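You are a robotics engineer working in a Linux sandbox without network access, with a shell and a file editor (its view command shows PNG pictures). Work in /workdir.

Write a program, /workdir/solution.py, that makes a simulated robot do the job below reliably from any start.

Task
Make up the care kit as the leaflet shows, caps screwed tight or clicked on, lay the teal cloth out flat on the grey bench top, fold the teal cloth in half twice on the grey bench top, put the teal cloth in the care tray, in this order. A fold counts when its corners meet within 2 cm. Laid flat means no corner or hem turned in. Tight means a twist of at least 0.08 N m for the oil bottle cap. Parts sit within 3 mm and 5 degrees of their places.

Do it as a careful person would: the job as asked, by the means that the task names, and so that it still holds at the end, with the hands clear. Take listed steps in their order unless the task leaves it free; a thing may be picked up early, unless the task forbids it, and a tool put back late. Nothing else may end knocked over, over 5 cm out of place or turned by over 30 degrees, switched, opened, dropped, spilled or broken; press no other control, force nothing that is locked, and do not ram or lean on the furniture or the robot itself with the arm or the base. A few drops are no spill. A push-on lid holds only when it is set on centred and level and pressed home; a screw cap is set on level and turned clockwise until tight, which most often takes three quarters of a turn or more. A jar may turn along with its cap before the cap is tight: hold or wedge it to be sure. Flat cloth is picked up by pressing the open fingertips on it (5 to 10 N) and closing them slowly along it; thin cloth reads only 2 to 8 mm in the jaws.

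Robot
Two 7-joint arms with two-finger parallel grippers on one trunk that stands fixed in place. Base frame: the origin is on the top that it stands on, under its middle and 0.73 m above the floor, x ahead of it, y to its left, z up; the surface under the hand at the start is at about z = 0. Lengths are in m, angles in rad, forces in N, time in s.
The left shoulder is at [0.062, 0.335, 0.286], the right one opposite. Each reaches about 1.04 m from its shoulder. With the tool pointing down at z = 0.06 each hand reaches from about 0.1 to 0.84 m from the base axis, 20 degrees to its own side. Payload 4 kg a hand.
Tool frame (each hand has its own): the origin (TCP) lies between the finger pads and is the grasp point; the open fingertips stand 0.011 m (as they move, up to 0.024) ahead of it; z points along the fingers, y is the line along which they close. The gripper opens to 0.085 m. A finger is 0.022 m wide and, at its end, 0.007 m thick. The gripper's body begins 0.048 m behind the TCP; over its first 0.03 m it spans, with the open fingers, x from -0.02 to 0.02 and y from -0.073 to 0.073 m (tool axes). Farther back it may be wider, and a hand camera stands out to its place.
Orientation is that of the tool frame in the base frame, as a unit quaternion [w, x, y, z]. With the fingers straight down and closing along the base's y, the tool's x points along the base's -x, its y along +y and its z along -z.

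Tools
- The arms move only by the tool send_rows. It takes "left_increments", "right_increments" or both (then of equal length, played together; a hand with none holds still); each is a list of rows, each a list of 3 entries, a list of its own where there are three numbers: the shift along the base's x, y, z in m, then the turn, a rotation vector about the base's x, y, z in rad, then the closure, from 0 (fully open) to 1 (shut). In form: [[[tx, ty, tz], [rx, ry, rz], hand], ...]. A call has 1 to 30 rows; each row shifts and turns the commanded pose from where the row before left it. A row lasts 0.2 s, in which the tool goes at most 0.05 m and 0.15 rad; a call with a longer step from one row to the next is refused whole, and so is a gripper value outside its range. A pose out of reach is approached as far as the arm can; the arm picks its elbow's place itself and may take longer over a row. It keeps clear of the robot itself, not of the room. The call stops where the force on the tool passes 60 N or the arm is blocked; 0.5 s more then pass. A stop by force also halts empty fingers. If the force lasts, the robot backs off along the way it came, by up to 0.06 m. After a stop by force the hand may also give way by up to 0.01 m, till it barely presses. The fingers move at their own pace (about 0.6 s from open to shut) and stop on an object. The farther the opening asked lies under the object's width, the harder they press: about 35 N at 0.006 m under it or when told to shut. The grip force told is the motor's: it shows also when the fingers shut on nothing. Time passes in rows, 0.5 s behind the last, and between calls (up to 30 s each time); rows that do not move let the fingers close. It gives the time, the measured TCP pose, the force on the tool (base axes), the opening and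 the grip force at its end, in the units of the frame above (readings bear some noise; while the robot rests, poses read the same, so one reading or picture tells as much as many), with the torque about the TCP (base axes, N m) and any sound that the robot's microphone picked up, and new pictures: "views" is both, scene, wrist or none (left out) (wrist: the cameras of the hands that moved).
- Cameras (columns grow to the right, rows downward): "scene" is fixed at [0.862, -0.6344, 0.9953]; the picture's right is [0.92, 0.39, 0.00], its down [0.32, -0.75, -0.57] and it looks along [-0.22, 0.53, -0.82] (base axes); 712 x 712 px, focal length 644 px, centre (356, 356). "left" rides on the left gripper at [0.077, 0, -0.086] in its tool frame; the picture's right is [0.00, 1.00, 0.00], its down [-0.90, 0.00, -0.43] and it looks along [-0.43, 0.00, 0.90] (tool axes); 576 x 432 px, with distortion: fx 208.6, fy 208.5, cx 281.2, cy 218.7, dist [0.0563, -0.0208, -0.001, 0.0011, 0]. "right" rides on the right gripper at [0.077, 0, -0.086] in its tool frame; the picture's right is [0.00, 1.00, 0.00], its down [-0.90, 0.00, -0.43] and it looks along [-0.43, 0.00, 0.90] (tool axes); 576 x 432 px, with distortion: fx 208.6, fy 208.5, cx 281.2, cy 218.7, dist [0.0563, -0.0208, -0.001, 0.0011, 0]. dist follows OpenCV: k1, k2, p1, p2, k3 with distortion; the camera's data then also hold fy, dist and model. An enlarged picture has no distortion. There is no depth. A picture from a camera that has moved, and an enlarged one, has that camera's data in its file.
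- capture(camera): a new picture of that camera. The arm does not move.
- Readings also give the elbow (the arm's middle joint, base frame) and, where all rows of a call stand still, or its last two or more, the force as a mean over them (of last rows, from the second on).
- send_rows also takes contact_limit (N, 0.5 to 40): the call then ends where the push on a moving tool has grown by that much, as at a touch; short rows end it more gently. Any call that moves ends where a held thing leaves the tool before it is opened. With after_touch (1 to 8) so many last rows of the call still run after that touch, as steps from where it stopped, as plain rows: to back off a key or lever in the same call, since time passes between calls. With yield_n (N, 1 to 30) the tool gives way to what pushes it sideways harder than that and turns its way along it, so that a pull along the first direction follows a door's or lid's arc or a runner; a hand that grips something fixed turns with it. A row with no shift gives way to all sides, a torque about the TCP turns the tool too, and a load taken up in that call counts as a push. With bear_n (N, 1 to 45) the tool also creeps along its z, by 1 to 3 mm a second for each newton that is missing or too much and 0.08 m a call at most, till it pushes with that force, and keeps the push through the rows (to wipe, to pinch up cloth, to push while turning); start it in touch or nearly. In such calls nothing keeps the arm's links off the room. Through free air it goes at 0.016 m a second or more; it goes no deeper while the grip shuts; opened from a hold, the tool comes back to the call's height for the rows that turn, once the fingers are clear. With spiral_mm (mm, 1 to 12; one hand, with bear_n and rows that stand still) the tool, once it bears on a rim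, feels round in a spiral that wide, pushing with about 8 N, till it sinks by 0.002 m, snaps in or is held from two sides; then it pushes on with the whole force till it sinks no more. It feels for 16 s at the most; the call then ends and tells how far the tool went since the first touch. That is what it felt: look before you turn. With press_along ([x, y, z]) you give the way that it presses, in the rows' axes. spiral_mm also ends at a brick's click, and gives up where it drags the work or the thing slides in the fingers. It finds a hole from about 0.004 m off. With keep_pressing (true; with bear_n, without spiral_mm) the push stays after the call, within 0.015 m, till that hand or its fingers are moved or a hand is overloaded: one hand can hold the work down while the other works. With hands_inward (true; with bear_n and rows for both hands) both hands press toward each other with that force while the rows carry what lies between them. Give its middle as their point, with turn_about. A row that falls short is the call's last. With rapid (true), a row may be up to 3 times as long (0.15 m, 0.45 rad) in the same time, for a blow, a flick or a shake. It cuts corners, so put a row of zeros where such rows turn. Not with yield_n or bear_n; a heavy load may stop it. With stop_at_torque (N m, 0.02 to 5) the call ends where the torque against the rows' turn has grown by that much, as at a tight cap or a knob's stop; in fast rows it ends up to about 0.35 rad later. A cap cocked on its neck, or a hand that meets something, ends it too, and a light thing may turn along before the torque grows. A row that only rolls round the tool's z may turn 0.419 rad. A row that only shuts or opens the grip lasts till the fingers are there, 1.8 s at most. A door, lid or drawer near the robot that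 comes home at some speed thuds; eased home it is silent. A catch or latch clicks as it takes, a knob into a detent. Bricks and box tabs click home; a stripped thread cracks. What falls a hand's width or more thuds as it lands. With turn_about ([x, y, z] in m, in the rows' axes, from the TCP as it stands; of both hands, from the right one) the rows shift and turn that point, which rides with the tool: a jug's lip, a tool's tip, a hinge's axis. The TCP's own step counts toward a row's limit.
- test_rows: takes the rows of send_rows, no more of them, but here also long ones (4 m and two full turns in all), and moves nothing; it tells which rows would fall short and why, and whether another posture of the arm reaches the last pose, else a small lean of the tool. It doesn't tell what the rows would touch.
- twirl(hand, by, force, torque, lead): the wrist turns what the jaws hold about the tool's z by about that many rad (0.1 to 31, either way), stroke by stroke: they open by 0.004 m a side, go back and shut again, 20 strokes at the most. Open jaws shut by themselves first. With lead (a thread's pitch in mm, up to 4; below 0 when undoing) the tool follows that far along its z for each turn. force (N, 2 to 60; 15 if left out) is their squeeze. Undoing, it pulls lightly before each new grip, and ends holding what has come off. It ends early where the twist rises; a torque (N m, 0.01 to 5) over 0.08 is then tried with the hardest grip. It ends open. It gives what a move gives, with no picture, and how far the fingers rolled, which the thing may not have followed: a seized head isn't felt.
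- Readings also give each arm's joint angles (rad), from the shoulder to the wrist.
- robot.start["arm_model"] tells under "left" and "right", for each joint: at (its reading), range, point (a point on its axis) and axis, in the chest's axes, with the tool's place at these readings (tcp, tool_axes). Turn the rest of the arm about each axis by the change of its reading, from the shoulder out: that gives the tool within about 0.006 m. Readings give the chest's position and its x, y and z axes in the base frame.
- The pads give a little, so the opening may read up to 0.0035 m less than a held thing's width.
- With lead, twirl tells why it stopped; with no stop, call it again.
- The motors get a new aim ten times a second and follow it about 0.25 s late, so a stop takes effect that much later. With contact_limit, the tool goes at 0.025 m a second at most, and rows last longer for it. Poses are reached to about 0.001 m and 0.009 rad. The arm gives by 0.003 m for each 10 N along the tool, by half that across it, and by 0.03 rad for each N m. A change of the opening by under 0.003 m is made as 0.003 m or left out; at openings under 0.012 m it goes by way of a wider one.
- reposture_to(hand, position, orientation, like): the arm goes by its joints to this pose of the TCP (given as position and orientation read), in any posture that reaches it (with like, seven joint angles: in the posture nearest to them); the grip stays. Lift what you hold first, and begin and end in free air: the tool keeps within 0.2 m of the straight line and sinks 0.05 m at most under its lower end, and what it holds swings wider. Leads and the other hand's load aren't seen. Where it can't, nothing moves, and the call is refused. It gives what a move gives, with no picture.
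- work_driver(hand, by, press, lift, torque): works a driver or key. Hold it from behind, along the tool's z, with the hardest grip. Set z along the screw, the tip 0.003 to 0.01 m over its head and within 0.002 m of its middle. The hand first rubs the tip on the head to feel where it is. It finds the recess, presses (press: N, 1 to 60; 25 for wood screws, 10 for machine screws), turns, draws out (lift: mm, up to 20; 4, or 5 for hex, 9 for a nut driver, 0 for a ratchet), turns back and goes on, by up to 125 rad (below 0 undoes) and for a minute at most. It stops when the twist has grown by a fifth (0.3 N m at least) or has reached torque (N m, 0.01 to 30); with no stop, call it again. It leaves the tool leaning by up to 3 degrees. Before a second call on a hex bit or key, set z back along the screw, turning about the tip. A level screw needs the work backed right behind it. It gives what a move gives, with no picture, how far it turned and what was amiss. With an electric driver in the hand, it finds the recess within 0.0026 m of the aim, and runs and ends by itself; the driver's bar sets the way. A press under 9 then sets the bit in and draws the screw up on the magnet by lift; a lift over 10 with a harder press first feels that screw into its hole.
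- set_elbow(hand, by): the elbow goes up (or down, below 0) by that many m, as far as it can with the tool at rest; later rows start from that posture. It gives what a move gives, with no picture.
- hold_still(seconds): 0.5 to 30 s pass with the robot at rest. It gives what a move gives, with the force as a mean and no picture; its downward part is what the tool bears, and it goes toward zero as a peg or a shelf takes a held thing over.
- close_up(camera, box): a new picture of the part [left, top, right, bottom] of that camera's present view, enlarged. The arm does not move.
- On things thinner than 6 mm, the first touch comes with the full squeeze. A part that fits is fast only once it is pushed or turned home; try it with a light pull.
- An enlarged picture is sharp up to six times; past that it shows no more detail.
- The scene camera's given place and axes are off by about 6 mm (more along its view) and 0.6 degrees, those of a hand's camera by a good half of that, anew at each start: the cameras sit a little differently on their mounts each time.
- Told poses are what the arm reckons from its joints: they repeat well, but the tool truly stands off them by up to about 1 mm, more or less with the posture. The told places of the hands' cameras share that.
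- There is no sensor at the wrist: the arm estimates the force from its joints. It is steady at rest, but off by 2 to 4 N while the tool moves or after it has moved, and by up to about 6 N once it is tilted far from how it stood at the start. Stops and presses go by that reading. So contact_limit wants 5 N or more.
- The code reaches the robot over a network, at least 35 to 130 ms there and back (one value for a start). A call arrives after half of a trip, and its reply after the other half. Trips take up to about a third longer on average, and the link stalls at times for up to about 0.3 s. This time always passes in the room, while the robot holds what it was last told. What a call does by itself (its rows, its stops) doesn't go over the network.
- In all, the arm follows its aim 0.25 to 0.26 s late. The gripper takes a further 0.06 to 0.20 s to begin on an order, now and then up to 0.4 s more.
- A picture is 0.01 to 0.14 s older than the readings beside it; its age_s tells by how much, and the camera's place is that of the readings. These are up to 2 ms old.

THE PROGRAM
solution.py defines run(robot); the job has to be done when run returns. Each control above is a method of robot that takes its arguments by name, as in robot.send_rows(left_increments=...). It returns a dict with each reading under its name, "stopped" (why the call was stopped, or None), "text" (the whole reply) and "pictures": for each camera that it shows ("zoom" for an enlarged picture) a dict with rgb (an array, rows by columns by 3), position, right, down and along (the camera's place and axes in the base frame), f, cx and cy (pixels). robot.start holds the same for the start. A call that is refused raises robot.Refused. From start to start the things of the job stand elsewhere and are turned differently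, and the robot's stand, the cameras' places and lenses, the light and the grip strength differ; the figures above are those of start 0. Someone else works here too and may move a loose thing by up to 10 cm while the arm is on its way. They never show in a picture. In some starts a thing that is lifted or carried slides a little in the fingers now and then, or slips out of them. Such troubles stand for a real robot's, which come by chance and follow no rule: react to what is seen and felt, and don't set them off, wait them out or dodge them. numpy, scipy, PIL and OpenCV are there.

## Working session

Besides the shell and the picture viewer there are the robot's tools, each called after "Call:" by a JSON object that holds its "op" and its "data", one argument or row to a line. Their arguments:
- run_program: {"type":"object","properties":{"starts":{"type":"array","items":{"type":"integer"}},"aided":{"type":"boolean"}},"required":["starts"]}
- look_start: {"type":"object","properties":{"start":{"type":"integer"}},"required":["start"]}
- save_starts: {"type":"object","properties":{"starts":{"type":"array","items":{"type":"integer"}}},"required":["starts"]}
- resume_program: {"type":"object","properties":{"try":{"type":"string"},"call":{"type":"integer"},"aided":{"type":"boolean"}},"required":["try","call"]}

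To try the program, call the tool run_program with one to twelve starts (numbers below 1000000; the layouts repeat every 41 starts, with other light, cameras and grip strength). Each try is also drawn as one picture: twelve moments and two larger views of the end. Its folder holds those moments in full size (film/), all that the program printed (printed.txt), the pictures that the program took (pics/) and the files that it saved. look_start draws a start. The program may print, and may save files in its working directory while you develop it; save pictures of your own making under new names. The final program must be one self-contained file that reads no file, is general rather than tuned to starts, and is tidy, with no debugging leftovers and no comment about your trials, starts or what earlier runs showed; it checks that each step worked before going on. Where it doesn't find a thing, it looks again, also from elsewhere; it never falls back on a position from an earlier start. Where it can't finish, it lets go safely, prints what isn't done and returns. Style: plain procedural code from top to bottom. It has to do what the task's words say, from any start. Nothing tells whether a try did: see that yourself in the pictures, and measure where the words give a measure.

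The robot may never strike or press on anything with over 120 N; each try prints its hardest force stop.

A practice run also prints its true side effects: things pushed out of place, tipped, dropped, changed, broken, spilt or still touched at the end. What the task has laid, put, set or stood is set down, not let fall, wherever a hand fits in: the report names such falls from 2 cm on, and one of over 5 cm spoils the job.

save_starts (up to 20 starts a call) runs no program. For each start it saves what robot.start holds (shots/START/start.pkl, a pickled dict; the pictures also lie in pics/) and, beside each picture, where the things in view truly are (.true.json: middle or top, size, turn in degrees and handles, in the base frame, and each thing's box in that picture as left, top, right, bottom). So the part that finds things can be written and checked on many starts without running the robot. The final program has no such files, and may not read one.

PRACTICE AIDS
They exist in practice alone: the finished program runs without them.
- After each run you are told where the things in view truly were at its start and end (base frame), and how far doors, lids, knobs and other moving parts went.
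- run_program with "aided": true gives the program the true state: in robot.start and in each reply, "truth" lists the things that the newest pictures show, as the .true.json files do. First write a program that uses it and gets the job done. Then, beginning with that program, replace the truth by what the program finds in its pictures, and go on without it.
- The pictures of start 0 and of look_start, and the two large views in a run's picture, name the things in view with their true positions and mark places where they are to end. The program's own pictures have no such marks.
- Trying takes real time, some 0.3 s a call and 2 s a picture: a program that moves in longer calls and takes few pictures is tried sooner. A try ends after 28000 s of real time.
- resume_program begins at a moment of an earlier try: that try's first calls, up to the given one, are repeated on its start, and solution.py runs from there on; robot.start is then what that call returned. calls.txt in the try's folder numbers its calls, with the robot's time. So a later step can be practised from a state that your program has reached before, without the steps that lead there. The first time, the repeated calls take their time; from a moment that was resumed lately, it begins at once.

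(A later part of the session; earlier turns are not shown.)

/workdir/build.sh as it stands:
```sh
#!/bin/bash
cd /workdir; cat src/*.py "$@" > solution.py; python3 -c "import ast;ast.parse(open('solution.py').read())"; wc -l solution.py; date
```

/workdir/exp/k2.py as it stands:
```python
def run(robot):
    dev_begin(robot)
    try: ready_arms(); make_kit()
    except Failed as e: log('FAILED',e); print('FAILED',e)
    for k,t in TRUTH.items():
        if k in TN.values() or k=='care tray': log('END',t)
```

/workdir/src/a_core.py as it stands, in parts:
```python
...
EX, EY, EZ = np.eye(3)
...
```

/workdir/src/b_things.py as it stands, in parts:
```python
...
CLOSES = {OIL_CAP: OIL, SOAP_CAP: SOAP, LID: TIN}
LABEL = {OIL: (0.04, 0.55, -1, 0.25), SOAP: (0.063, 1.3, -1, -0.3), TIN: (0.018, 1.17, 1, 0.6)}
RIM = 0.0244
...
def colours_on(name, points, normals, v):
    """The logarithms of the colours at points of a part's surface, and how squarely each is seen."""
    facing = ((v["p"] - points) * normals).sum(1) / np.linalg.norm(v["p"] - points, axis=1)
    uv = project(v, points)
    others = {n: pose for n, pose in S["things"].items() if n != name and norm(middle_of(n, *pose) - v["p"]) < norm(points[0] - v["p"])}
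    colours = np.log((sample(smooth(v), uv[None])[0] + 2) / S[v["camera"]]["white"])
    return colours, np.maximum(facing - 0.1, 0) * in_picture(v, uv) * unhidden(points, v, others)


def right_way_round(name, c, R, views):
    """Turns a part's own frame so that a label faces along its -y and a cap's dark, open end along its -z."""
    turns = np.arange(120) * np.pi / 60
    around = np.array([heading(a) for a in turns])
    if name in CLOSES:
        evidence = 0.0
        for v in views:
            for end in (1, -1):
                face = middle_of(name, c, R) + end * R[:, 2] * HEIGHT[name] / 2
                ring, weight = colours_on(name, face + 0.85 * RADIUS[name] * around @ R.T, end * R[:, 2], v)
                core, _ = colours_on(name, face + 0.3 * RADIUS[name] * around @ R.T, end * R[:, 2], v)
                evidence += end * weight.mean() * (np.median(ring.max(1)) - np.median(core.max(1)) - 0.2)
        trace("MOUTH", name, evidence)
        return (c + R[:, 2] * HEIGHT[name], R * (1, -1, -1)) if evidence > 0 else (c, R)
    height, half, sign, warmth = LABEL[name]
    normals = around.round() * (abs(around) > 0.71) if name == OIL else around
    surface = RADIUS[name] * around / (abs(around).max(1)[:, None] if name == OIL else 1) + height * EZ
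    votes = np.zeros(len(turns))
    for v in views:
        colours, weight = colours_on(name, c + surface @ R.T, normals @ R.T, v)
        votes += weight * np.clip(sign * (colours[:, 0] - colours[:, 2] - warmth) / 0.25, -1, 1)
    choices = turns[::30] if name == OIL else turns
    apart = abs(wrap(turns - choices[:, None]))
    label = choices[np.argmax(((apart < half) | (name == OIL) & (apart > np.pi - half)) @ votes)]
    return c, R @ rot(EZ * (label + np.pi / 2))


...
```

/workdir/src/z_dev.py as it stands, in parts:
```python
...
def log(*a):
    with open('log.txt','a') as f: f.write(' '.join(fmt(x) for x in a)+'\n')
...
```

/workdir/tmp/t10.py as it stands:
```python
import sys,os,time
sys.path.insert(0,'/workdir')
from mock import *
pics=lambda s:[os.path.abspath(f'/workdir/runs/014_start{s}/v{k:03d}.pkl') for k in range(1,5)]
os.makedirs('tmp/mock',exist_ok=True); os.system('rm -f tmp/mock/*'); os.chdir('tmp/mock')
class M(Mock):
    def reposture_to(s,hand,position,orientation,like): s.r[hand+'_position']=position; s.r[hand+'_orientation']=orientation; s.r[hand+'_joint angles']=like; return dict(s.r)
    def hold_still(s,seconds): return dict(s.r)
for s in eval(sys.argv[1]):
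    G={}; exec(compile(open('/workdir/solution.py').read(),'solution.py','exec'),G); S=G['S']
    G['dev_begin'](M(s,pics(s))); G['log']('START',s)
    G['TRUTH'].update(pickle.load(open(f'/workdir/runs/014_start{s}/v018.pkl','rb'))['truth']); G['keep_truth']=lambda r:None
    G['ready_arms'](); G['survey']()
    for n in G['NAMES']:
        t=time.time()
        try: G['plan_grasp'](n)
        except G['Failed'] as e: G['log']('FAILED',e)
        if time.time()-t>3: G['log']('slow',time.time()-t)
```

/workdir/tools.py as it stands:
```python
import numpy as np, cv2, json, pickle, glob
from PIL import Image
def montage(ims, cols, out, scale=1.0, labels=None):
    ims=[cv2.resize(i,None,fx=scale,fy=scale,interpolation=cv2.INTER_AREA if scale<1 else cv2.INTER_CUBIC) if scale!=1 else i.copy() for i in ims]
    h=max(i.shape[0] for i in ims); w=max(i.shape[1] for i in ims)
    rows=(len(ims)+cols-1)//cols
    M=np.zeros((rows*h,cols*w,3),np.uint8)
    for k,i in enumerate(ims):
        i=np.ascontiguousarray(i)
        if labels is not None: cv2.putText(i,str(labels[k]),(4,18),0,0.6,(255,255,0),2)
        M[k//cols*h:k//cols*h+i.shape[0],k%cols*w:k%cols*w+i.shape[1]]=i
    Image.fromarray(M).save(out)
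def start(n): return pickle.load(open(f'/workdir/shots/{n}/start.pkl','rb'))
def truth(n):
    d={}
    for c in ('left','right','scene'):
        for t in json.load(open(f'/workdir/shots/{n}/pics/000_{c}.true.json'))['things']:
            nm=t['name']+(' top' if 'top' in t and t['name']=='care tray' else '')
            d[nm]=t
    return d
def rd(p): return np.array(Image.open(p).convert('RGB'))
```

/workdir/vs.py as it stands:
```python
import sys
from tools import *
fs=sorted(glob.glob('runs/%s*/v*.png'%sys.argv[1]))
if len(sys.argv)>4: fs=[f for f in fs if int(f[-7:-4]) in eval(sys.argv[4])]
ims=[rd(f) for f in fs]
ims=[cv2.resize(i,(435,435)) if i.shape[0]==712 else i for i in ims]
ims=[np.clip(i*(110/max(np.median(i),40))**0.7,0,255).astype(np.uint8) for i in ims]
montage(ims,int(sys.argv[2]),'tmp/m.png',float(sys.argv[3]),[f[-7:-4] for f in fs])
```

```bash
cd /workdir; python3 - <<'E'
s=open('src/b_things.py').read()
s=s.replace('''        colours, weight = colours_on(name, c + surface @ R.T, normals @ R.T, v)
        votes += weight * np.clip(sign * (colours[:, 0] - colours[:, 2] - warmth) / 0.25, -1, 1)
''','''        rounds = [colours_on(name, c + (surface + z * EZ) @ R.T, normals @ R.T, v) for z in np.arange(-3, 4) * 0.002]
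        votes += rounds[3][1] * np.clip(np.max([sign * (colours @ (1, 0, -1) - warmth) for colours, _ in rounds], 0) / 0.12, -1, 1)
''')
s=s.replace('SOAP: (0.063, 1.3, -1, -0.3)','SOAP: (0.063, 1.3, -1, -0.22)')
s=s.replace('np.maximum(facing - 0.1, 0)','np.maximum(facing - 0.05, 0)')
open('src/b_things.py','w').write(s)
E
./build.sh exp/k2.py;  python3 tmp/t10.py "(1,3,7,8,12,13,16,18,29)"; grep  "^found.*\(bottle\|tin\) [01]" tmp/mock/log.txt | awk '{for(i=1;i<=NF;i++) if($i=="yaw") y=$(i+1); d=(y-$NF+540)%360-180; printf "%s %d; ", $2,d} END{print ""}'
```

```text
1494 solution.py
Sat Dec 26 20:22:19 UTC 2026
oil 0; tin 6; soap 8; oil 0; tin -4; soap 3; oil 0; tin 2; soap 3; oil 0; tin 4; soap 0; oil -180; tin 31; soap 39; oil 0; tin -4; soap 67; oil 179; tin 1; soap 0; oil 0; tin 18; soap 2; oil 0; tin 3; soap -40; 
```

Call:
{"op": "run_program", "data": {
  "starts": [1,3,8,12,16,18,29,5],
  "aided": true
}}

```text
start 1: the program ran to its end; ended at 429 s after 226 calls; force stops 0; side effects: none; picture: runs/018_start1/film.png
truly, at the start (base frame, m): care tray middle [0.51, 0.302, 0.015], turned 3.0 degrees; beeswax tin middle [0.644, 0.518, 0.028], turned 90.0 degrees; wood soap bottle middle [0.543, 0.498, 0.054], turned 166.0 degrees; worktop oil bottle middle [0.402, 0.519, 0.05], turned -90.0 degrees; oil bottle cap middle [0.49, 0.476, 0.014], turned 15.0 degrees; soap bottle cap middle [0.587, 0.57, 0.018], turned -74.0 degrees; beeswax tin lid middle [0.566, 0.67, 0.007], turned 134.0 degrees; teal cloth middle [0.559, 0.095, 0.02], its own corners [[0.616, 0.002, 0.002], [0.604, 0.099, 0.007], [0.438, 0.151, 0.004], [0.611, 0.097, 0.008]], 17% lying open; grey bench top top [0.34, 0.162, 0.0], turned 90.0 degrees;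 care tray top [0.511, 0.267, 0.006], turned 3.0 degrees; worktop care leaflet middle [0.26, 0.162, 0.133], turned 90.0 degrees; beige shorts middle [0.217, 0.605, 0.037], its own corners (two of the hem, then the upper outer ends) [[0.226, 0.656, 0.005], [0.107, 0.649, 0.005], [0.094, 0.54, 0.009], [0.243, 0.515, 0.007]], the middle of its top edge [0.139, 0.586, 0.005], 19% lying open; care goods board middle [0.56, 0.55, 0.004], turned 90.0 degrees; clothes tub middle [0.204, 0.611, 0.03], turned 180.0 degrees
truly, at the end (base frame, m): care tray middle [0.506, 0.303, 0.015], turned 2.0 degrees; beeswax tin middle [0.491, 0.259, 0.026], turned 16.0 degrees; wood soap bottle middle [0.498, 0.401, 0.052], turned -7.0 degrees; worktop oil bottle middle [0.439, 0.398, 0.059], turned -178.0 degrees; oil bottle cap middle [0.439, 0.398, 0.107], turned -69.0 degrees; soap bottle cap middle [0.498, 0.401, 0.095], turned -91.0 degrees; beeswax tin lid middle [0.491, 0.259, 0.043], turned -128.0 degrees; teal cloth middle [0.559, 0.096, 0.02], its own corners [[0.616, 0.002, 0.002], [0.604, 0.1, 0.007], [0.439, 0.147, 0.004], [0.611, 0.097, 0.007]], 17% lying open; grey bench top top [0.34, 0.162, 0.0], turned 90.0 degrees; care tray top [0.507, 0.268, 0.006], turned 2.0 degrees; worktop care leaflet middle [0.26, 0.162, 0.133], turned 90.0 degrees
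truly, parts that move: laser bracket slides from 0 (shut) to 160 (open) mm: -0 at the start, -0 to -0 on the way, -0 at the end; laser pole crank turns from 0 (shut) to 2880 (open) degrees: -0 at the start, -0 to -0 on the way, -0 at the end; blue quick clamp release tab slides from 0 (shut) to 4 (open) mm: -0 at the start, -0 to -0 on the way, -0 at the end; blue quick clamp sliding jaw slides from 0 (shut) to 120 (open) mm: 70 at the start, 70 to 70 on the way, 70 at the end
FAILED not found: tin

start 3: the program ran to its end; ended at 355 s after 222 calls; force stops 0; side effects: none; picture: runs/018_start3/film.png
truly, at the start (base frame, m): care tray middle [0.564, 0.303, 0.015], turned 98.0 degrees; beeswax tin middle [0.694, 0.55, 0.026], turned -90.0 degrees; wood soap bottle middle [0.56, 0.464, 0.054], turned 90.0 degrees; worktop oil bottle middle [0.476, 0.464, 0.061], turned 90.0 degrees; oil bottle cap middle [0.444, 0.518, 0.017], turned 32.0 degrees; soap bottle cap middle [0.614, 0.62, 0.01], turned -170.0 degrees; beeswax tin lid middle [0.528, 0.57, 0.013], turned -32.0 degrees; teal cloth middle [0.506, -0.011, 0.021], its own corners [[0.542, -0.131, 0.004], [0.509, -0.019, 0.001], [0.405, 0.068, 0.001], [0.566, -0.012, 0.011]], 21% lying open; grey bench top top [0.34, 0.113, 0.0], turned 90.0 degrees; care tray top [0.598, 0.308, 0.006], turned 98.0 degrees; worktop care leaflet middle [0.26, 0.112, 0.133], turned 90.0 degrees; care goods board middle [0.56, 0.5, 0.004], turned 90.0 degrees; beige shorts middle [0.217, 0.555, 0.037], its own corners (two of the hem, then the upper outer ends) [[0.226, 0.606, 0.005], [0.107, 0.599, 0.005], [0.094, 0.49, 0.009], [0.244, 0.465, 0.007]], the middle of its top edge [0.139, 0.536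, 0.005], 19% lying open; clothes tub middle [0.205, 0.561, 0.03], turned -180.0 degrees
truly, at the end (base frame, m): care tray middle [0.564, 0.302, 0.015], turned 96.0 degrees; beeswax tin middle [0.461, 0.35, 0.026], turned 102.0 degrees; wood soap bottle middle [0.468, 0.287, 0.052], turned 95.0 degrees; worktop oil bottle middle [0.475, 0.228, 0.059], turned 97.0 degrees; oil bottle cap middle [0.475, 0.228, 0.107], turned 25.0 degrees; soap bottle cap middle [0.468, 0.287, 0.095], turned 128.0 degrees; beeswax tin lid middle [0.461, 0.35, 0.043], turned -26.0 degrees; teal cloth middle [0.506, -0.011, 0.021], its own corners [[0.542, -0.131, 0.004], [0.509, -0.019, 0.001], [0.405, 0.068, 0.001], [0.566, -0.012, 0.011]], 21% lying open; grey bench top top [0.34, 0.113, 0.0], turned 90.0 degrees; care tray top [0.599, 0.306, 0.006], turned 96.0 degrees; worktop care leaflet middle [0.26, 0.112, 0.133], turned 90.0 degrees
truly, parts that move: laser bracket slides from 0 (shut) to 160 (open) mm: -0 at the start, -0 to -0 on the way, -0 at the end; laser pole crank turns from 0 (shut) to 2880 (open) degrees: -0 at the start, -0 to -0 on the way, -0 at the end; blue quick clamp sliding jaw slides from 0 (shut) to 120 (open) mm: 70 at the start, 70 to 70 on the way, 70 at the end
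FAILED not found: tin

start 8: the program ran to its end; ended at 413 s after 246 calls; force stops 0; side effects: none; picture: runs/018_start8/film.png
truly, at the start (base frame, m): care tray middle [0.539, 0.219, 0.015], turned 31.0 degrees; beeswax tin middle [0.681, 0.454, 0.028], turned -71.0 degrees; wood soap bottle middle [0.605, 0.364, 0.018], turned 179.0 degrees; worktop oil bottle middle [0.476, 0.464, 0.061], turned 90.0 degrees; oil bottle cap middle [0.464, 0.522, 0.017], turned 176.0 degrees; soap bottle cap middle [0.562, 0.613, 0.01], turned -135.0 degrees; beeswax tin lid middle [0.637, 0.571, 0.013], turned -73.0 degrees; teal cloth middle [0.568, 0.038, 0.03], its own corners [[0.606, -0.071, 0.001], [0.582, 0.052, 0.001], [0.492, 0.162, 0.007], [0.615, 0.039, 0.02]], 19% lying open; grey bench top top [0.34, 0.113, 0.0], turned 90.0 degrees; care tray top [0.557, 0.189, 0.006], turned 31.0 degrees; worktop care leaflet middle [0.26, 0.112, 0.133], turned 90.0 degrees; care goods board middle [0.56, 0.5, 0.004], turned 90.0 degrees; beige shorts middle [0.217, 0.555, 0.037], its own corners (two of the hem, then the upper outer ends) [[0.226, 0.606, 0.005], [0.107, 0.599, 0.005], [0.094, 0.49, 0.009], [0.244, 0.465, 0.007]], the middle of its top edge [0.139, 0.536, 0.005], 19% lying open; clothes tub middle [0.205, 0.561, 0.03], turned -180.0 degrees; laser bracket middle [0.76, 0.723, 0.311], slid to -0.0 (shut 0.0, open 0.16)
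truly, at the end (base frame, m): care tray middle [0.539, 0.219, 0.015], turned 31.0 degrees; beeswax tin middle [0.541, 0.332, 0.026], turned 29.0 degrees; wood soap bottle middle [0.486, 0.3, 0.052], turned 144.0 degrees; worktop oil bottle middle [0.435, 0.27, 0.059], turned 30.0 degrees; oil bottle cap middle [0.435, 0.27, 0.107], turned 132.0 degrees; soap bottle cap middle [0.486, 0.3, 0.095], turned 151.0 degrees; beeswax tin lid middle [0.541, 0.332, 0.043], turned -101.0 degrees; teal cloth middle [0.568, 0.038, 0.03], its own corners [[0.606, -0.072, 0.001], [0.582, 0.052, 0.001], [0.492, 0.162, 0.007], [0.615, 0.04, 0.02]], 19% lying open; grey bench top top [0.34, 0.113, 0.0], turned 90.0 degrees; care tray top [0.557, 0.189, 0.006], turned 31.0 degrees; worktop care leaflet middle [0.26, 0.112, 0.133], turned 90.0 degrees
truly, parts that move: laser bracket slides from 0 (shut) to 160 (open) mm: -0 at the start, -0 to -0 on the way, -0 at the end; laser pole crank turns from 0 (shut) to 2880 (open) degrees: -0 at the start, -0 to -0 on the way, -0 at the end; blue quick clamp release tab slides from 0 (shut) to 4 (open) mm: -0 at the start, -0 to -0 on the way, -0 at the end; blue quick clamp sliding jaw slides from 0 (shut) to 120 (open) mm: 70 at the start, 70 to 70 on the way, 70 at the end
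FAILED not found: tin

start 12: the program ran to its end; ended at 93 s after 58 calls; force stops 0; side effects: none; picture: runs/018_start12/film.png
truly, at the start (base frame, m): care tray middle [0.516, 0.238, 0.015], turned -85.0 degrees; beeswax tin middle [0.689, 0.518, 0.026], turned 75.0 degrees; wood soap bottle middle [0.526, 0.443, 0.054], turned 168.0 degrees; worktop oil bottle middle [0.62, 0.442, 0.061], turned 21.0 degrees; oil bottle cap middle [0.456, 0.483, 0.017], turned 159.0 degrees; soap bottle cap middle [0.6, 0.614, 0.01], turned -81.0 degrees; beeswax tin lid middle [0.537, 0.541, 0.015], turned -49.0 degrees; teal cloth middle [0.502, -0.002, 0.02], its own corners [[0.537, -0.11, 0.001], [0.511, -0.012, 0.002], [0.402, 0.063, 0.001], [0.544, -0.01, 0.04]], 19% lying open; grey bench top top [0.34, 0.113, 0.0], turned 90.0 degrees; care tray top [0.481, 0.235, 0.006], turned -85.0 degrees; worktop care leaflet middle [0.26, 0.112, 0.133], turned 90.0 degrees; care goods board middle [0.552, 0.497, 0.004], turned 88.0 degrees; beige shorts middle [0.217, 0.555, 0.037], its own corners (two of the hem, then the upper outer ends) [[0.226, 0.606, 0.005], [0.107, 0.599, 0.005], [0.094, 0.49, 0.009], [0.244, 0.465, 0.007]], the middle of its top edge [0.139, 0.536, 0.005], 19% lying open; clothes tub middle [0.205, 0.561, 0.03], turned -180.0 degrees; laser bracket middle [0.76, 0.723, 0.311], slid to -0.0 (shut 0.0, open 0.16)
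truly, at the end (base frame, m): care tray middle [0.516, 0.238, 0.015], turned -85.0 degrees; beeswax tin middle [0.653, 0.385, 0.02], turned 41.0 degrees; wood soap bottle middle [0.526, 0.443, 0.054], turned 168.0 degrees; worktop oil bottle middle [0.619, 0.443, 0.061], turned 21.0 degrees; oil bottle cap middle [0.456, 0.483, 0.017], turned 159.0 degrees; soap bottle cap middle [0.6, 0.614, 0.01], turned -81.0 degrees; beeswax tin lid middle [0.536, 0.541, 0.015], turned -49.0 degrees; teal cloth middle [0.502, -0.002, 0.02], its own corners [[0.537, -0.11, 0.001], [0.511, -0.012, 0.002], [0.402, 0.063, 0.001], [0.544, -0.01, 0.04]], 19% lying open; grey bench top top [0.34, 0.113, 0.0], turned 90.0 degrees; care tray top [0.481, 0.235, 0.006], turned -85.0 degrees; worktop care leaflet middle [0.26, 0.112, 0.133], turned 90.0 degrees
truly, parts that move: laser bracket slides from 0 (shut) to 160 (open) mm: -0 at the start, -0 to -0 on the way, -0 at the end; laser pole crank turns from 0 (shut) to 2880 (open) degrees: -0 at the start, -0 to -0 on the way, -0 at the end; blue quick clamp release tab slides from 0 (shut) to 4 (open) mm: -0 at the start, -0 to -0 on the way, -0 at the end
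FAILED not found: tin

start 16: the program ran to its end; ended at 643 s after 489 calls; force stops 0; side effects: none; picture: runs/018_start16/film.png
truly, at the start (base frame, m): care tray middle [0.536, 0.301, 0.015], turned 95.0 degrees; beeswax tin middle [0.698, 0.477, 0.025], turned -30.0 degrees; wood soap bottle middle [0.68, 0.633, 0.018], turned 180.0 degrees; worktop oil bottle middle [0.496, 0.532, 0.061], turned 19.0 degrees; oil bottle cap middle [0.439, 0.52, 0.017], turned -98.0 degrees; soap bottle cap middle [0.609, 0.523, 0.018], turned 36.0 degrees; beeswax tin lid middle [0.587, 0.62, 0.007], turned 120.0 degrees; teal cloth middle [0.468, 0.029, 0.017], its own corners [[0.515, -0.08, 0.003], [0.513, 0.022, 0.001], [0.36, 0.101, 0.001], [0.486, 0.016, 0.039]], 20% lying open; grey bench top top [0.34, 0.112, 0.0], turned 90.0 degrees; care tray top [0.571, 0.304, 0.006], turned 95.0 degrees; worktop care leaflet middle [0.26, 0.112, 0.133], turned 90.0 degrees; care goods board middle [0.56, 0.5, 0.004], turned 90.0 degrees; laser bracket middle [0.76, 0.723, 0.311], slid to -0.0 (shut 0.0, open 0.16); beige shorts middle [0.217, 0.555, 0.037], its own corners (two of the hem, then the upper outer ends) [[0.227, 0.606, 0.005], [0.107, 0.599, 0.005], [0.095, 0.49, 0.009], [0.244, 0.465, 0.007]], the middle of its top edge [0.14, 0.536, 0.005], 19% lying open; clothes tub middle [0.205, 0.561, 0.03], turned 180.0 degrees; laser pole crank middle [0.823, 0.78, 0.2], turned to -0.0 degrees (shut 0.0, open 2880.0)
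truly, at the end (base frame, m): care tray middle [0.537, 0.302, 0.015], turned 95.0 degrees; beeswax tin middle [0.435, 0.351, 0.026], turned 88.0 degrees; wood soap bottle middle [0.579, 0.305, 0.024], turned -100.0 degrees; worktop oil bottle middle [0.446, 0.229, 0.059], turned 94.0 degrees; oil bottle cap middle [0.43, 0.547, 0.015], turned -88.0 degrees; soap bottle cap middle [0.609, 0.523, 0.018], turned 36.0 degrees; beeswax tin lid middle [0.587, 0.62, 0.007], turned 120.0 degrees; teal cloth middle [0.468, 0.029, 0.017], its own corners [[0.515, -0.08, 0.003], [0.513, 0.022, 0.001], [0.36, 0.101, 0.001], [0.486, 0.016, 0.039]], 20% lying open; grey bench top top [0.34, 0.112, 0.0], turned 90.0 degrees; care tray top [0.572, 0.305, 0.006], turned 95.0 degrees; care goods board middle [0.56, 0.5, 0.004], turned 90.0 degrees; worktop care leaflet middle [0.26, 0.112, 0.133], turned 90.0 degrees
truly, parts that move: laser bracket slides from 0 (shut) to 160 (open) mm: -0 at the start, -0 to -0 on the way, -0 at the end; laser pole crank turns from 0 (shut) to 2880 (open) degrees: -0 at the start, -0 to -0 on the way, -0 at the end; blue quick clamp release tab slides from 0 (shut) to 4 (open) mm: -0 at the start, -0 to -0 on the way, -0 at the end; blue quick clamp sliding jaw slides from 0 (shut) to 120 (open) mm: 70 at the start, 70 to 70 on the way, 70 at the end
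FAILED not in place: soap bottle, oil bottle cap, soap bottle cap, tin lid

start 18: the program ran to its end; ended at 343 s after 200 calls; force stops 0; side effects: none; picture: runs/018_start18/film.png
truly, at the start (base frame, m): care tray middle [0.558, 0.297, 0.015], turned 85.0 degrees; beeswax tin middle [0.644, 0.468, 0.028], turned 90.0 degrees; wood soap bottle middle [0.56, 0.464, 0.054], turned 90.0 degrees; worktop oil bottle middle [0.476, 0.464, 0.061], turned 90.0 degrees; oil bottle cap middle [0.431, 0.571, 0.013], turned -20.0 degrees; soap bottle cap middle [0.509, 0.607, 0.01], turned 30.0 degrees; beeswax tin lid middle [0.615, 0.536, 0.015], turned 90.0 degrees; teal cloth middle [0.493, -0.006, 0.017], its own corners [[0.53, -0.121, 0.004], [0.524, -0.017, 0.001], [0.397, 0.052, 0.001], [0.462, -0.047, 0.011]], 23% lying open; grey bench top top [0.34, 0.112, 0.0], turned 90.0 degrees; care tray top [0.592, 0.295, 0.006], turned 85.0 degrees; pilot drill battery release button middle [0.272, 0.941, 0.191], slid to -0.0 (shut 0.0, open 0.004); cabinet screwdriver battery release button middle [0.14, 0.931, 0.191], slid to -0.0 (shut 0.0, open 0.004); pilot drill middle [0.269, 1.009, 0.288], turned 2.0 degrees; pilot drill battery middle [0.27, 1.0, 0.176], turned 2.0 degrees; blue quick clamp middle [0.495, 0.934, 0.163], turned 90.0 degrees; cabinet screwdriver battery middle [0.14, 0.99, 0.176], turned 0.0 degrees
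truly, at the end (base frame, m): care tray middle [0.555, 0.297, 0.015], turned 85.0 degrees; beeswax tin middle [0.465, 0.364, 0.026], turned 69.0 degrees; wood soap bottle middle [0.459, 0.3, 0.052], turned 84.0 degrees; worktop oil bottle middle [0.453, 0.242, 0.059], turned 85.0 degrees; oil bottle cap middle [0.453, 0.242, 0.107], turned -103.0 degrees; soap bottle cap middle [0.459, 0.3, 0.095], turned 27.0 degrees; beeswax tin lid middle [0.465, 0.364, 0.043], turned 85.0 degrees; teal cloth middle [0.493, -0.006, 0.017], its own corners [[0.53, -0.121, 0.004], [0.524, -0.017, 0.001], [0.397, 0.052, 0.001], [0.462, -0.047, 0.011]], 23% lying open; grey bench top top [0.34, 0.112, 0.0], turned 90.0 degrees; care tray top [0.59, 0.293, 0.006], turned 85.0 degrees; worktop care leaflet middle [0.26, 0.112, 0.133], turned 90.0 degrees
truly, parts that move: pilot drill battery release button slides from 0 (shut) to 4 (open) mm: -0 at the start, -0 to -0 on the way, -0 at the end; cabinet screwdriver battery release button slides from 0 (shut) to 4 (open) mm: -0 at the start, -0 to -0 on the way, -0 at the end; laser bracket slides from 0 (shut) to 160 (open) mm: -0 at the start, -0 to -0 on the way, -0 at the end; laser pole crank turns from 0 (shut) to 2880 (open) degrees: -0 at the start, -0 to -0 on the way, -0 at the end; blue quick clamp release tab slides from 0 (shut) to 4 (open) mm: -0 at the start, -0 to -0 on the way, -0 at the end; blue quick clamp sliding jaw slides from 0 (shut) to 120 (open) mm: 70 at the start, 70 to 70 on the way, 70 at the end
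FAILED not found: tin

start 29: the program ran to its end; ended at 820 s after 525 calls; force stops 0; side effects: none; picture: runs/018_start29/film.png
truly, at the start (base frame, m): care tray middle [0.549, 0.266, 0.015], turned 8.0 degrees; beeswax tin middle [0.676, 0.493, 0.028], turned 33.0 degrees; wood soap bottle middle [0.554, 0.451, 0.054], turned -161.0 degrees; worktop oil bottle middle [0.397, 0.518, 0.054], turned -90.0 degrees; oil bottle cap middle [0.494, 0.573, 0.014], turned -172.0 degrees; soap bottle cap middle [0.567, 0.589, 0.013], turned -1.0 degrees; beeswax tin lid middle [0.64, 0.586, 0.011], turned -61.0 degrees; teal cloth middle [0.575, 0.013, 0.018], its own corners [[0.641, -0.086, 0.001], [0.6, 0.0, 0.002], [0.46, 0.068, 0.001], [0.631, 0.044, 0.001]], 23% lying open; grey bench top top [0.34, 0.113, 0.0], turned 90.0 degrees; care tray top [0.553, 0.232, 0.006], turned 8.0 degrees; worktop care leaflet middle [0.26, 0.112, 0.133], turned 90.0 degrees; care goods board middle [0.56, 0.5, 0.004], turned 90.0 degrees; beige shorts middle [0.216, 0.555, 0.037], its own corners (two of the hem, then the upper outer ends) [[0.226, 0.606, 0.005], [0.105, 0.599, 0.005], [0.093, 0.49, 0.009], [0.243, 0.466, 0.007]], the middle of its top edge [0.138, 0.537, 0.005], 19% lying open; clothes tub middle [0.204, 0.561, 0.03], turned -180.0 degrees
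truly, at the end (base frame, m): care tray middle [0.548, 0.267, 0.015], turned 8.0 degrees; beeswax tin middle [0.592, 0.371, 0.026], turned 4.0 degrees; wood soap bottle middle [0.529, 0.363, 0.052], turned 44.0 degrees; worktop oil bottle middle [0.471, 0.355, 0.059], turned -171.0 degrees; oil bottle cap middle [0.471, 0.355, 0.107], turned 112.0 degrees; soap bottle cap middle [0.554, 0.227, 0.019], turned 98.0 degrees; beeswax tin lid middle [0.64, 0.586, 0.011], turned -61.0 degrees; teal cloth middle [0.575, 0.013, 0.018], its own corners [[0.641, -0.086, 0.001], [0.6, 0.0, 0.002], [0.46, 0.068, 0.001], [0.631, 0.044, 0.001]], 23% lying open; grey bench top top [0.34, 0.113, 0.0], turned 90.0 degrees; care tray top [0.552, 0.233, 0.006], turned 8.0 degrees; care goods board middle [0.56, 0.5, 0.004], turned 90.0 degrees; worktop care leaflet middle [0.26, 0.112, 0.133], turned 90.0 degrees
truly, parts that move: laser bracket slides from 0 (shut) to 160 (open) mm: -0 at the start, -0 to -0 on the way, -0 at the end; laser pole crank turns from 0 (shut) to 2880 (open) degrees: -0 at the start, -0 to -0 on the way, -0 at the end; blue quick clamp release tab slides from 0 (shut) to 4 (open) mm: -0 at the start, -0 to -0 on the way, -0 at the end
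FAILED not in place: soap bottle cap, tin lid

start 5: the program ran to its end; ended at 457 s after 259 calls; force stops 0; side effects: none; picture: runs/018_start5/film.png
truly, at the start (base frame, m): care tray middle [0.534, 0.25, 0.015], turned 101.0 degrees; beeswax tin middle [0.697, 0.447, 0.026], turned 86.0 degrees; wood soap bottle middle [0.547, 0.444, 0.054], turned 148.0 degrees; worktop oil bottle middle [0.401, 0.467, 0.054], turned -114.0 degrees; oil bottle cap middle [0.448, 0.572, 0.014], turned -20.0 degrees; soap bottle cap middle [0.549, 0.612, 0.01], turned 23.0 degrees; beeswax tin lid middle [0.526, 0.541, 0.015], turned 91.0 degrees; teal cloth middle [0.479, -0.003, 0.016], its own corners [[0.531, -0.113, 0.004], [0.513, -0.013, 0.001], [0.389, 0.047, 0.001], [0.424, -0.035, 0.006]], 25% lying open; grey bench top top [0.34, 0.113, 0.0], turned 90.0 degrees; care tray top [0.568, 0.257, 0.006], turned 101.0 degrees; worktop care leaflet middle [0.26, 0.112, 0.133], turned 90.0 degrees; care goods board middle [0.56, 0.5, 0.004], turned 90.0 degrees; beige shorts middle [0.216, 0.555, 0.037], its own corners (two of the hem, then the upper outer ends) [[0.226, 0.606, 0.005], [0.106, 0.599, 0.005], [0.093, 0.49, 0.009], [0.243, 0.465, 0.007]], the middle of its top edge [0.138, 0.537, 0.005], 19% lying open; clothes tub middle [0.204, 0.561, 0.03], turned 180.0 degrees
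truly, at the end (base frame, m): care tray middle [0.56, 0.243, 0.015], turned 97.0 degrees; beeswax tin middle [0.458, 0.287, 0.026], turned 112.0 degrees; wood soap bottle middle [0.465, 0.226, 0.052], turned 98.0 degrees; worktop oil bottle middle [0.472, 0.166, 0.059], turned -83.0 degrees; oil bottle cap middle [0.472, 0.166, 0.107], turned -12.0 degrees; soap bottle cap middle [0.465, 0.226, 0.095], turned 15.0 degrees; beeswax tin lid middle [0.458, 0.287, 0.043], turned 82.0 degrees; teal cloth middle [0.479, -0.003, 0.016], its own corners [[0.531, -0.113, 0.004], [0.513, -0.013, 0.001], [0.389, 0.047, 0.001], [0.424, -0.035, 0.006]], 25% lying open; grey bench top top [0.34, 0.113, 0.0], turned 90.0 degrees; care tray top [0.595, 0.247, 0.006], turned 97.0 degrees; worktop care leaflet middle [0.26, 0.112, 0.133], turned 90.0 degrees
truly, parts that move: laser bracket slides from 0 (shut) to 160 (open) mm: -0 at the start, -0 to -0 on the way, -0 at the end; laser pole crank turns from 0 (shut) to 2880 (open) degrees: -0 at the start, -0 to -0 on the way, -0 at the end; blue quick clamp release tab slides from 0 (shut) to 4 (open) mm: -0 at the start, -0 to -0 on the way, -0 at the end; blue quick clamp sliding jaw slides from 0 (shut) to 120 (open) mm: 70 at the start, 70 to 70 on the way, 70 at the end
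FAILED not found: tin
```

```bash
cd /workdir; cat > kl.sh <<'E'
#!/bin/bash
# kit log: kl.sh RUN_startS [from] [to]
grep "OFF\|stop\|heard\|^[A-Za-z]" runs/$1/log.txt | grep -v "changed by as much\|^MOUTH\|^found\|^END\|^FOLLOW.* 1\.[0-9]\|^AIM\|^GRIP\|^TRAY \[" | sed 's/\([0-9]\.[0-9][0-9]\)[0-9]*/\1/g' | cut -c1-${4:-200} | sed -n "${2:-1},${3:-999}p"
E
chmod +x kl.sh; ./kl.sh 018_start1 1 45; echo; ./kl.sh 018_start12; grep "^found tin [01]\|NOTF" runs/018_start12/log.txt
```

```text
SURVEY t=37 ()
PLAN tin 0.15 0.0 0.07 False [0.00, 0.00, -1.0] -218.74
INHAND tin 0.51 [-0.88, -1.43, -0.00] 0.90 [-1.19, -1.51, 0.52] [0.29, 0.11, 0.00] False
TRAY 0.95 [-0.01, 0.27, -0.11] -0.05
DEPTH tin [0.23, 0.44, -0.12]
DEPTH tin [0.23, 0.44, -0.12]
SURVEY t=112 ((tin [1.4, 1.2, 3.6]))
PLAN oil bottle 1.77 36.0 0.06 False [0.21, -0.00, -0.97] -180.19
INHAND oil bottle 1.10 [-0.52, 0.05, 0.00] 1.14 [-0.53, 0.31, -0.01] [0.57, 0.01, -0.12] False
TRAY 0.88 [-0.31, -0.85, -0.19] 0.02
DEPTH oil bottle [0.94, 0.24, 17.75]
  mv t=85.1 w=235 (l 2 [0.44, 0.38, 0.08] e [-0.3, -2.1, -16.6] gap 0.04 F [5.8, 1.4, 7.6] q7 0.58 OFF)
DEPTH oil bottle [1.36, -1.49, 1.17]
SURVEY t=267 ((oil bottle [0.5, 0.2, 1.9]))
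PLAN soap bottle 0.18 0.0 0.05 False [0.00, 0.00, -1.0] 7.19
INHAND soap bottle 0.47 [-3.64, -0.54, -0.01] 0.68 [-2.76, -0.62, 0.98] [-0.24, 0.23, -0.00] False
TRAY 0.76 [-2.42, -0.44, -0.76] -0.40
DEPTH soap bottle [-0.03, -0.11, 0.14]
DEPTH soap bottle [-0.03, -0.11, 0.14]
SURVEY t=336 ((soap bottle [1.0, 0.5, 1.5]))
PLAN oil bottle cap 1.05 24.0 0.04 False [-0.00, 0.08, -0.99] -85.30
INHAND oil bottle cap 0.76 [-0.20, -0.43, 0.00] 1.24 [-2.23, -0.86, -0.69] [-2.10, 5.77, 0.00] False
TRAY 0.83 [-0.16, -1.45, -0.17] -0.00
DEPTH oil bottle cap [0.37, -0.55, 13.03]
DEPTH oil bottle cap [2.72, 0.94, 6.68]
TWIRL 11.50 None [0.44, 0.39, 0.12]
TWIRL 0.73 the twist at the wrist rose to the torque asked for [0.43, 0.39, 0.12]
SURVEY t=639 ((oil bottle cap [0.2, 0.8, 1.7]))
PLAN soap bottle cap 0.31 0.0 0.04 False [0.0, 0.0, -1.0] -4.71
INHAND soap bottle cap 0.75 [-1.12, -1.27, 0.00] 0.99 [-1.79, -1.15, 1.06] [0.16, 0.34, -0.00] False
TRAY 0.89 [-0.20, -0.90, -0.00] 0.12
DEPTH soap bottle cap [1.45, 0.43, 8.53]
  mv t=270.3 w=687 (l 2 [0.50, 0.39, 0.11] e [0.8, 0.7, -9.0] gap 0.02 F [0.8, 0.1, 0.2] q7 -2.49 ) heard: snap stopped in row 2 (left hand): it sank and bears again, or is held from two sides; the co
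DEPTH soap bottle cap [2.18, 0.98, -0.45]
PRESS soap bottle cap False -0.00
  mv t=284.1 w=720 (l 1 [0.50, 0.39, 0.14] e [-1.8, -0.2, -18.8] gap 0.0 F [3.6, -0.2, -1.6] q7 -2.50 OFF)
SURVEY t=742 ((soap bottle cap [1.5, 0.7, 3.0]))
PLAN tin lid 0.36 0.0 0.07 False [0.0, 0.0, -1.0] -256.39
INHAND tin lid 0.50 [-2.49, 0.19, 0.01] 0.82 [2.99, 0.44, 3.74] [-2.43, 6.83, 0.01] True
TRAY 0.81 [-0.30, 1.47, -0.09] -0.05
DEPTH tin lid [1.98, 0.15, 11.36]
  mv t=313.6 w=792 (l 2 [0.56, 0.39, 0.05] e [2.0, -0.3, -5.0] gap 0.05 F [3.5, -1.8, 1.8] q7 0.04 ) heard: snap stopped in row 2 (left hand): it sank and bears again, or is held from two sides; the c
DEPTH tin lid [3.77, -0.42, 6.28]
INHAND tin lid 0.51 [-2.14, 0.00, 0.00] 0.53 [2.30, -0.42, 3.78] [-1.48, 10.52, -0.04] False
TRAY 0.82 [-0.24, 0.05, 0.11] 0.11

SURVEY t=38 ()
PLAN tin 1.17 24.0 0.07 False [0.00, 0.28, -0.95] -132.82
  mv t=30.8 w=76 (l 31 [0.64, 0.32, 0.16] e [28.3, 131.6, 55.4] gap 0.0 F [1.3, 1.3, 0.1] q7 1.18 OFF) heard: thud stopped in row 19 (left hand): the held thing left the tool; the commanded pose is no
NOTFOUND tin 0.0
NOTFOUND tin 0.0
NOTFOUND tin 0.0
NOTFOUND tin 0.0
SURVEY t=196 ()
FAILED not found: tin
found tin 1.311 [0.6863, 0.5165, 0.0263] tilt 16.0 yaw 106 err [-2.7, -1.5, 0.3] 14 75.0
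NOTFOUND tin 0.0
NOTFOUND tin 0.0
NOTFOUND tin 0.0
NOTFOUND tin 0.0
```

```bash
cd /workdir; ./kl.sh 018_start1 46 100; for s in 3 8 18 5; do echo; echo == $s; ./kl.sh 018_start$s | grep -v "^TRAY" | tail -22; done
```

```text
DEPTH tin lid [4.06, 0.32, 10.16]
DEPTH tin lid [5.75, 0.93, 9.91]
INHAND tin lid 0.64 [-1.71, -0.57, -0.00] 0.82 [-1.88, -0.69, 3.11] [-2.91, 13.17, -0.07] True
TRAY 0.87 [-1.61, 2.56, 0.07] -0.19
DEPTH tin lid [4.77, -0.77, 11.70]
DEPTH tin lid [5.95, -1.51, 11.87]
NOTFOUND tin 0.03
NOTFOUND tin 0.0
NOTFOUND tin 0.0
NOTFOUND tin 0.0
SURVEY t=1134 ((soap bottle cap [1.0, 0.9, 1.7]))
FAILED not found: tin

== 3
PLAN soap bottle cap 0.24 0.0 0.04 False [0.0, 0.0, -1.0] -267.17
  mv t=221.8 w=469 (l 11 [0.55, 0.47, 0.09] e [83.0, 188.1, -45.2] gap 0.0 F [0.4, -0.5, -0.4] q7 1.49 OFF) stopped in row 6 (left hand): the held thing left the tool; the commanded pose is now the me
SURVEY t=497 ((oil bottle cap [0.5, 0.5, 1.1]))
PLAN soap bottle cap 0.32 0.0 0.04 False [-0.0, -0.0, -1.0] -6.03
INHAND soap bottle cap 0.87 [0.86, 0.10, 0.00] 1.15 [0.60, 0.82, 1.21] [0.18, 0.39, -0.00] False
DEPTH soap bottle cap [0.32, -0.74, 0.41]
DEPTH soap bottle cap [0.32, -0.74, 0.41]
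  mv t=251.7 w=540 (l 8 [0.46, 0.28, 0.11] e [0.8, 0.0, -1.3] gap 0.02 F [-2.4, 1.9, 17.4] q7 -1.88 ) heard: snap
SURVEY t=570 ((soap bottle cap [0.4, -0.0, 0.8]))
PLAN tin lid 0.29 0.0 0.07 False [0.00, -0.26, -0.96] -268.76
INHAND tin lid 0.57 [1.37, 0.58, -0.00] 0.76 [1.74, -2.49, 1.51] [7.71, 0.80, -0.00] True
DEPTH tin lid [0.69, -0.77, 10.71]
  mv t=285.3 w=617 (l 2 [0.45, 0.35, 0.05] e [-0.7, -2.2, -7.2] gap 0.05 F [-2.0, -0.2, -0.4] q7 1.36 ) heard: snap stopped in row 2 (left hand): it sank and bears again, or is held from two sides; th
DEPTH tin lid [0.09, -2.63, 3.43]
PRESS tin lid False 0.00
  mv t=299.4 w=647 (l 1 [0.46, 0.34, 0.09] e [-1.2, -0.1, -16.1] gap 0.0 F [-1.8, 0.2, -2.3] q7 1.21 OFF)
NOTFOUND tin 0.0
NOTFOUND tin 0.0
NOTFOUND tin 0.0
NOTFOUND tin 0.0
SURVEY t=750 ((soap bottle cap [0.5, 0.1, 0.8]))
FAILED not found: tin

== 8
INHAND soap bottle cap 0.85 [-0.72, -0.48, 0.00] 1.13 [-0.21, -0.08, 1.02] [0.55, -0.24, -0.00] False
DEPTH soap bottle cap [0.82, -0.75, 1.11]
DEPTH soap bottle cap [0.82, -0.75, 1.11]
  mv t=270.6 w=568 (l 8 [0.48, 0.29, 0.11] e [0.3, 0.3, -1.6] gap 0.02 F [-5.8, -2.0, 16.7] q7 -0.89 ) heard: snap
SURVEY t=600 ((soap bottle cap [0.9, -0.2, 0.9]))
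PLAN tin lid 0.63 12.0 0.07 False [0.10, -0.06, -0.99] -118.67
INHAND tin lid 0.77 [0.94, 0.85, 0.00] 0.92 [1.39, 1.03, 0.63] [-0.04, 1.15, -0.00] False
DEPTH tin lid [0.91, -0.05, 2.66]
DEPTH tin lid [0.91, -0.05, 2.66]
  mv t=305.8 w=641 (l 8 [0.53, 0.32, 0.06] e [0.2, 0.2, -1.1] gap 0.05 F [-3.9, -0.1, 16.7] q7 -0.92 ) heard: snap
SURVEY t=671 ((tin lid [0.8, 2.9, 2.0]))
PRESS tin lid False 0.00
  mv t=333.0 w=694 (l 1 [0.53, 0.33, 0.09] e [-0.7, 0.1, -18.4] gap 0.0 F [-2.7, 0.4, -0.3] q7 -2.83 OFF)
SURVEY t=716 ((tin lid [1.2, 2.9, 1.2]))
PRESS tin lid False 0.00
  mv t=354.5 w=739 (l 1 [0.53, 0.33, 0.09] e [-0.5, -0.2, -17.5] gap 0.0 F [-2.0, -1.1, -0.2] q7 1.27 OFF)
NOTFOUND tin 0.0
NOTFOUND tin 0.0
NOTFOUND tin 0.0
NOTFOUND tin 0.0
SURVEY t=852 ((soap bottle cap [0.8, 0.2, 0.8]))
FAILED not found: tin

== 18
DEPTH oil bottle cap [0.68, -0.06, 5.86]
TWIRL 11.50 None [0.45, 0.24, 0.12]
TWIRL 0.73 the twist at the wrist rose to the torque asked for [0.45, 0.24, 0.12]
SURVEY t=505 ((oil bottle cap [0.4, 0.6, 0.6]))
PLAN soap bottle cap 0.25 0.0 0.04 False [-0.0, 0.0, -1.0] 81.49
INHAND soap bottle cap 1.02 [-1.15, 0.33, 0.00] 1.18 [-1.35, -0.20, 0.71] [-0.80, 0.43, 0.00] False
DEPTH soap bottle cap [-0.16, 0.88, 0.96]
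DEPTH soap bottle cap [-0.16, 0.88, 0.96]
  mv t=243.4 w=549 (l 8 [0.45, 0.30, 0.11] e [0.7, -0.7, -1.6] gap 0.02 F [-0.9, 0.6, 17.2] q7 1.30 ) heard: snap
SURVEY t=585 ((soap bottle cap [0.7, 0.5, 0.5]))
PLAN tin lid 0.37 0.0 0.07 False [0.0, 0.0, -1.0] -91.98
INHAND tin lid 0.47 [-1.84, 0.01, 0.00] 0.85 [-1.25, 0.86, 1.64] [0.76, -0.19, -0.00] False
DEPTH tin lid [0.22, -0.20, 1.83]
DEPTH tin lid [0.22, -0.20, 1.83]
PRESS tin lid False 0.00
  mv t=288.6 w=656 (l 1 [0.46, 0.36, 0.09] e [-0.1, -0.2, -15.2] gap 0.0 F [0.7, -1.9, 0.0] q7 -1.32 OFF)
NOTFOUND tin 0.0
NOTFOUND tin 0.0
NOTFOUND tin 0.0
NOTFOUND tin 0.0
SURVEY t=761 ((soap bottle cap [0.7, 0.6, 0.7]))
FAILED not found: tin

== 5
DEPTH tin lid [-2.34, 3.95, 7.65]
INHAND tin lid 0.65 [-0.44, -0.68, -0.00] 0.72 [-0.77, 1.62, 1.66] [-2.18, -0.30, -0.00] False
DEPTH tin lid [1.08, 0.60, 13.65]
  mv t=318.5 w=760 (l 2 [0.42, 0.28, 0.05] e [-3.5, 2.6, -5.4] gap 0.05 F [-0.5, 3.9, 2.6] q7 -1.87 ) stopped in row 2 (left hand): it sank and bears again, or is held from two sides; the commanded po
DEPTH tin lid [-2.28, 3.21, 8.23]
SURVEY t=809 ((soap bottle cap [0.2, -0.0, 0.8]))
PLAN tin lid 0.99 0.0 0.07 False [-0.0, -0.0, -1.0] -266.72
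FOLLOW tin lid 0.86 [-0.25, -0.44, 0.06] [0.00, 0.00, -0.0]
INHAND tin lid 0.63 [1.16, 0.34, 0.00] 0.71 [1.15, -0.60, 0.57] [1.02, -0.63, -0.00] False
DEPTH tin lid [0.19, -0.17, 9.84]
DEPTH tin lid [3.22, -4.08, 1.95]
  mv t=371.9 w=919 (l 8 [0.42, 0.28, 0.05] e [-0.2, 0.3, -2.5] gap 0.05 F [-3.1, 3.4, 15.7] q7 0.96 ) heard: snap
SURVEY t=954 ((tin lid [1.4, 6.6, 18.4]))
PLAN tin lid 0.52 0.0 0.07 False [0.20, 0.24, -0.94] -85.98
FOLLOW tin lid 0.89 [-0.34, 0.47, 0.41] [-0.14, -0.07, -0.04]
  mv t=397.9 w=975 (l 1 [0.42, 0.28, 0.07] e [1.1, -0.8, 10.2] gap 0.0 F [-3.4, 0.6, 9.9] q7 -2.44 ) stopped in row 1 (left hand): the held thing left the tool; the commanded pose is now the measured 
NOTFOUND tin 0.29
NOTFOUND tin 0.0
NOTFOUND tin 0.0
NOTFOUND tin 0.0
SURVEY t=1085 ((soap bottle cap [0.5, -0.1, 0.7]))
FAILED not found: tin
```

```bash
cd /workdir; python3 vs.py 018_start12 2 1.0 "[5,6,7,8,9,10]"; grep -n "GRIP" -B3 -A4 runs/018_start12/log.txt | cut -c1-200; grep END runs/018_start12/log.txt | grep "tin "
```

```text
28-FOLLOW tin 1.3731 [-0.251, -0.0114, -0.3623] [0.0845, -0.0938, -0.0226]
29-  mv t=24.9 w=61 (l 3 [0.6895, 0.513, 0.0488] e [-0.1, -0.4, 0.2] gap 0.0744 F [-0.5, 1.8, 1.2] q7 -0.475 )
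30-  mv t=26.6 w=65 (l 1 [0.6897, 0.5131, 0.0486] e [0.1, -0.3, 0.0] gap 0.0537 F [-0.7, 2.2, 1.3] q7 -0.475 )
31:GRIP tin 0.0537 [-0.7, 2.2, 1.3]
32-  mv t=30.8 w=76 (l 31 [0.6488, 0.3233, 0.1688] e [28.3, 131.6, 55.4] gap 0.0 F [1.3, 1.3, 0.1] q7 1.18 OFF) heard: thud stopped in row 19 (left hand): the held thing left the tool; the commanded p
33-  mv t=32.0 w=78 (l 1 [0.6489, 0.3232, 0.1689] e [0.1, -0.1, 0.1] gap 0.064 F [1.8, 1.3, 0.0] q7 1.18 )
34-  mv t=33.1 w=80 (l 3 [0.6629, 0.3246, 0.2426] e [-0.5, -0.6, 0.1] gap 0.064 F [1.1, 1.6, 0.2] q7 1.168 )
35-  mv t=34.3 w=82 (l 1 [0.663, 0.3246, 0.2429] e [0.1, 0.0, 0.3] gap 0.0847 F [0.4, 1.8, 1.0] q7 1.166 )
END {name:beeswax tin centre:(0.653 0.385 0.02) size:(0.054 0.054 0.04) yaw:41.0 tilt:180 foot_top_z:(0.0 0.04)}
END {name:beeswax tin lid centre:(0.536 0.541 0.015) size:(0.055 0.055 0.013) yaw:-49.0 tilt:0 foot_top_z:(0.008 0.021)}
```

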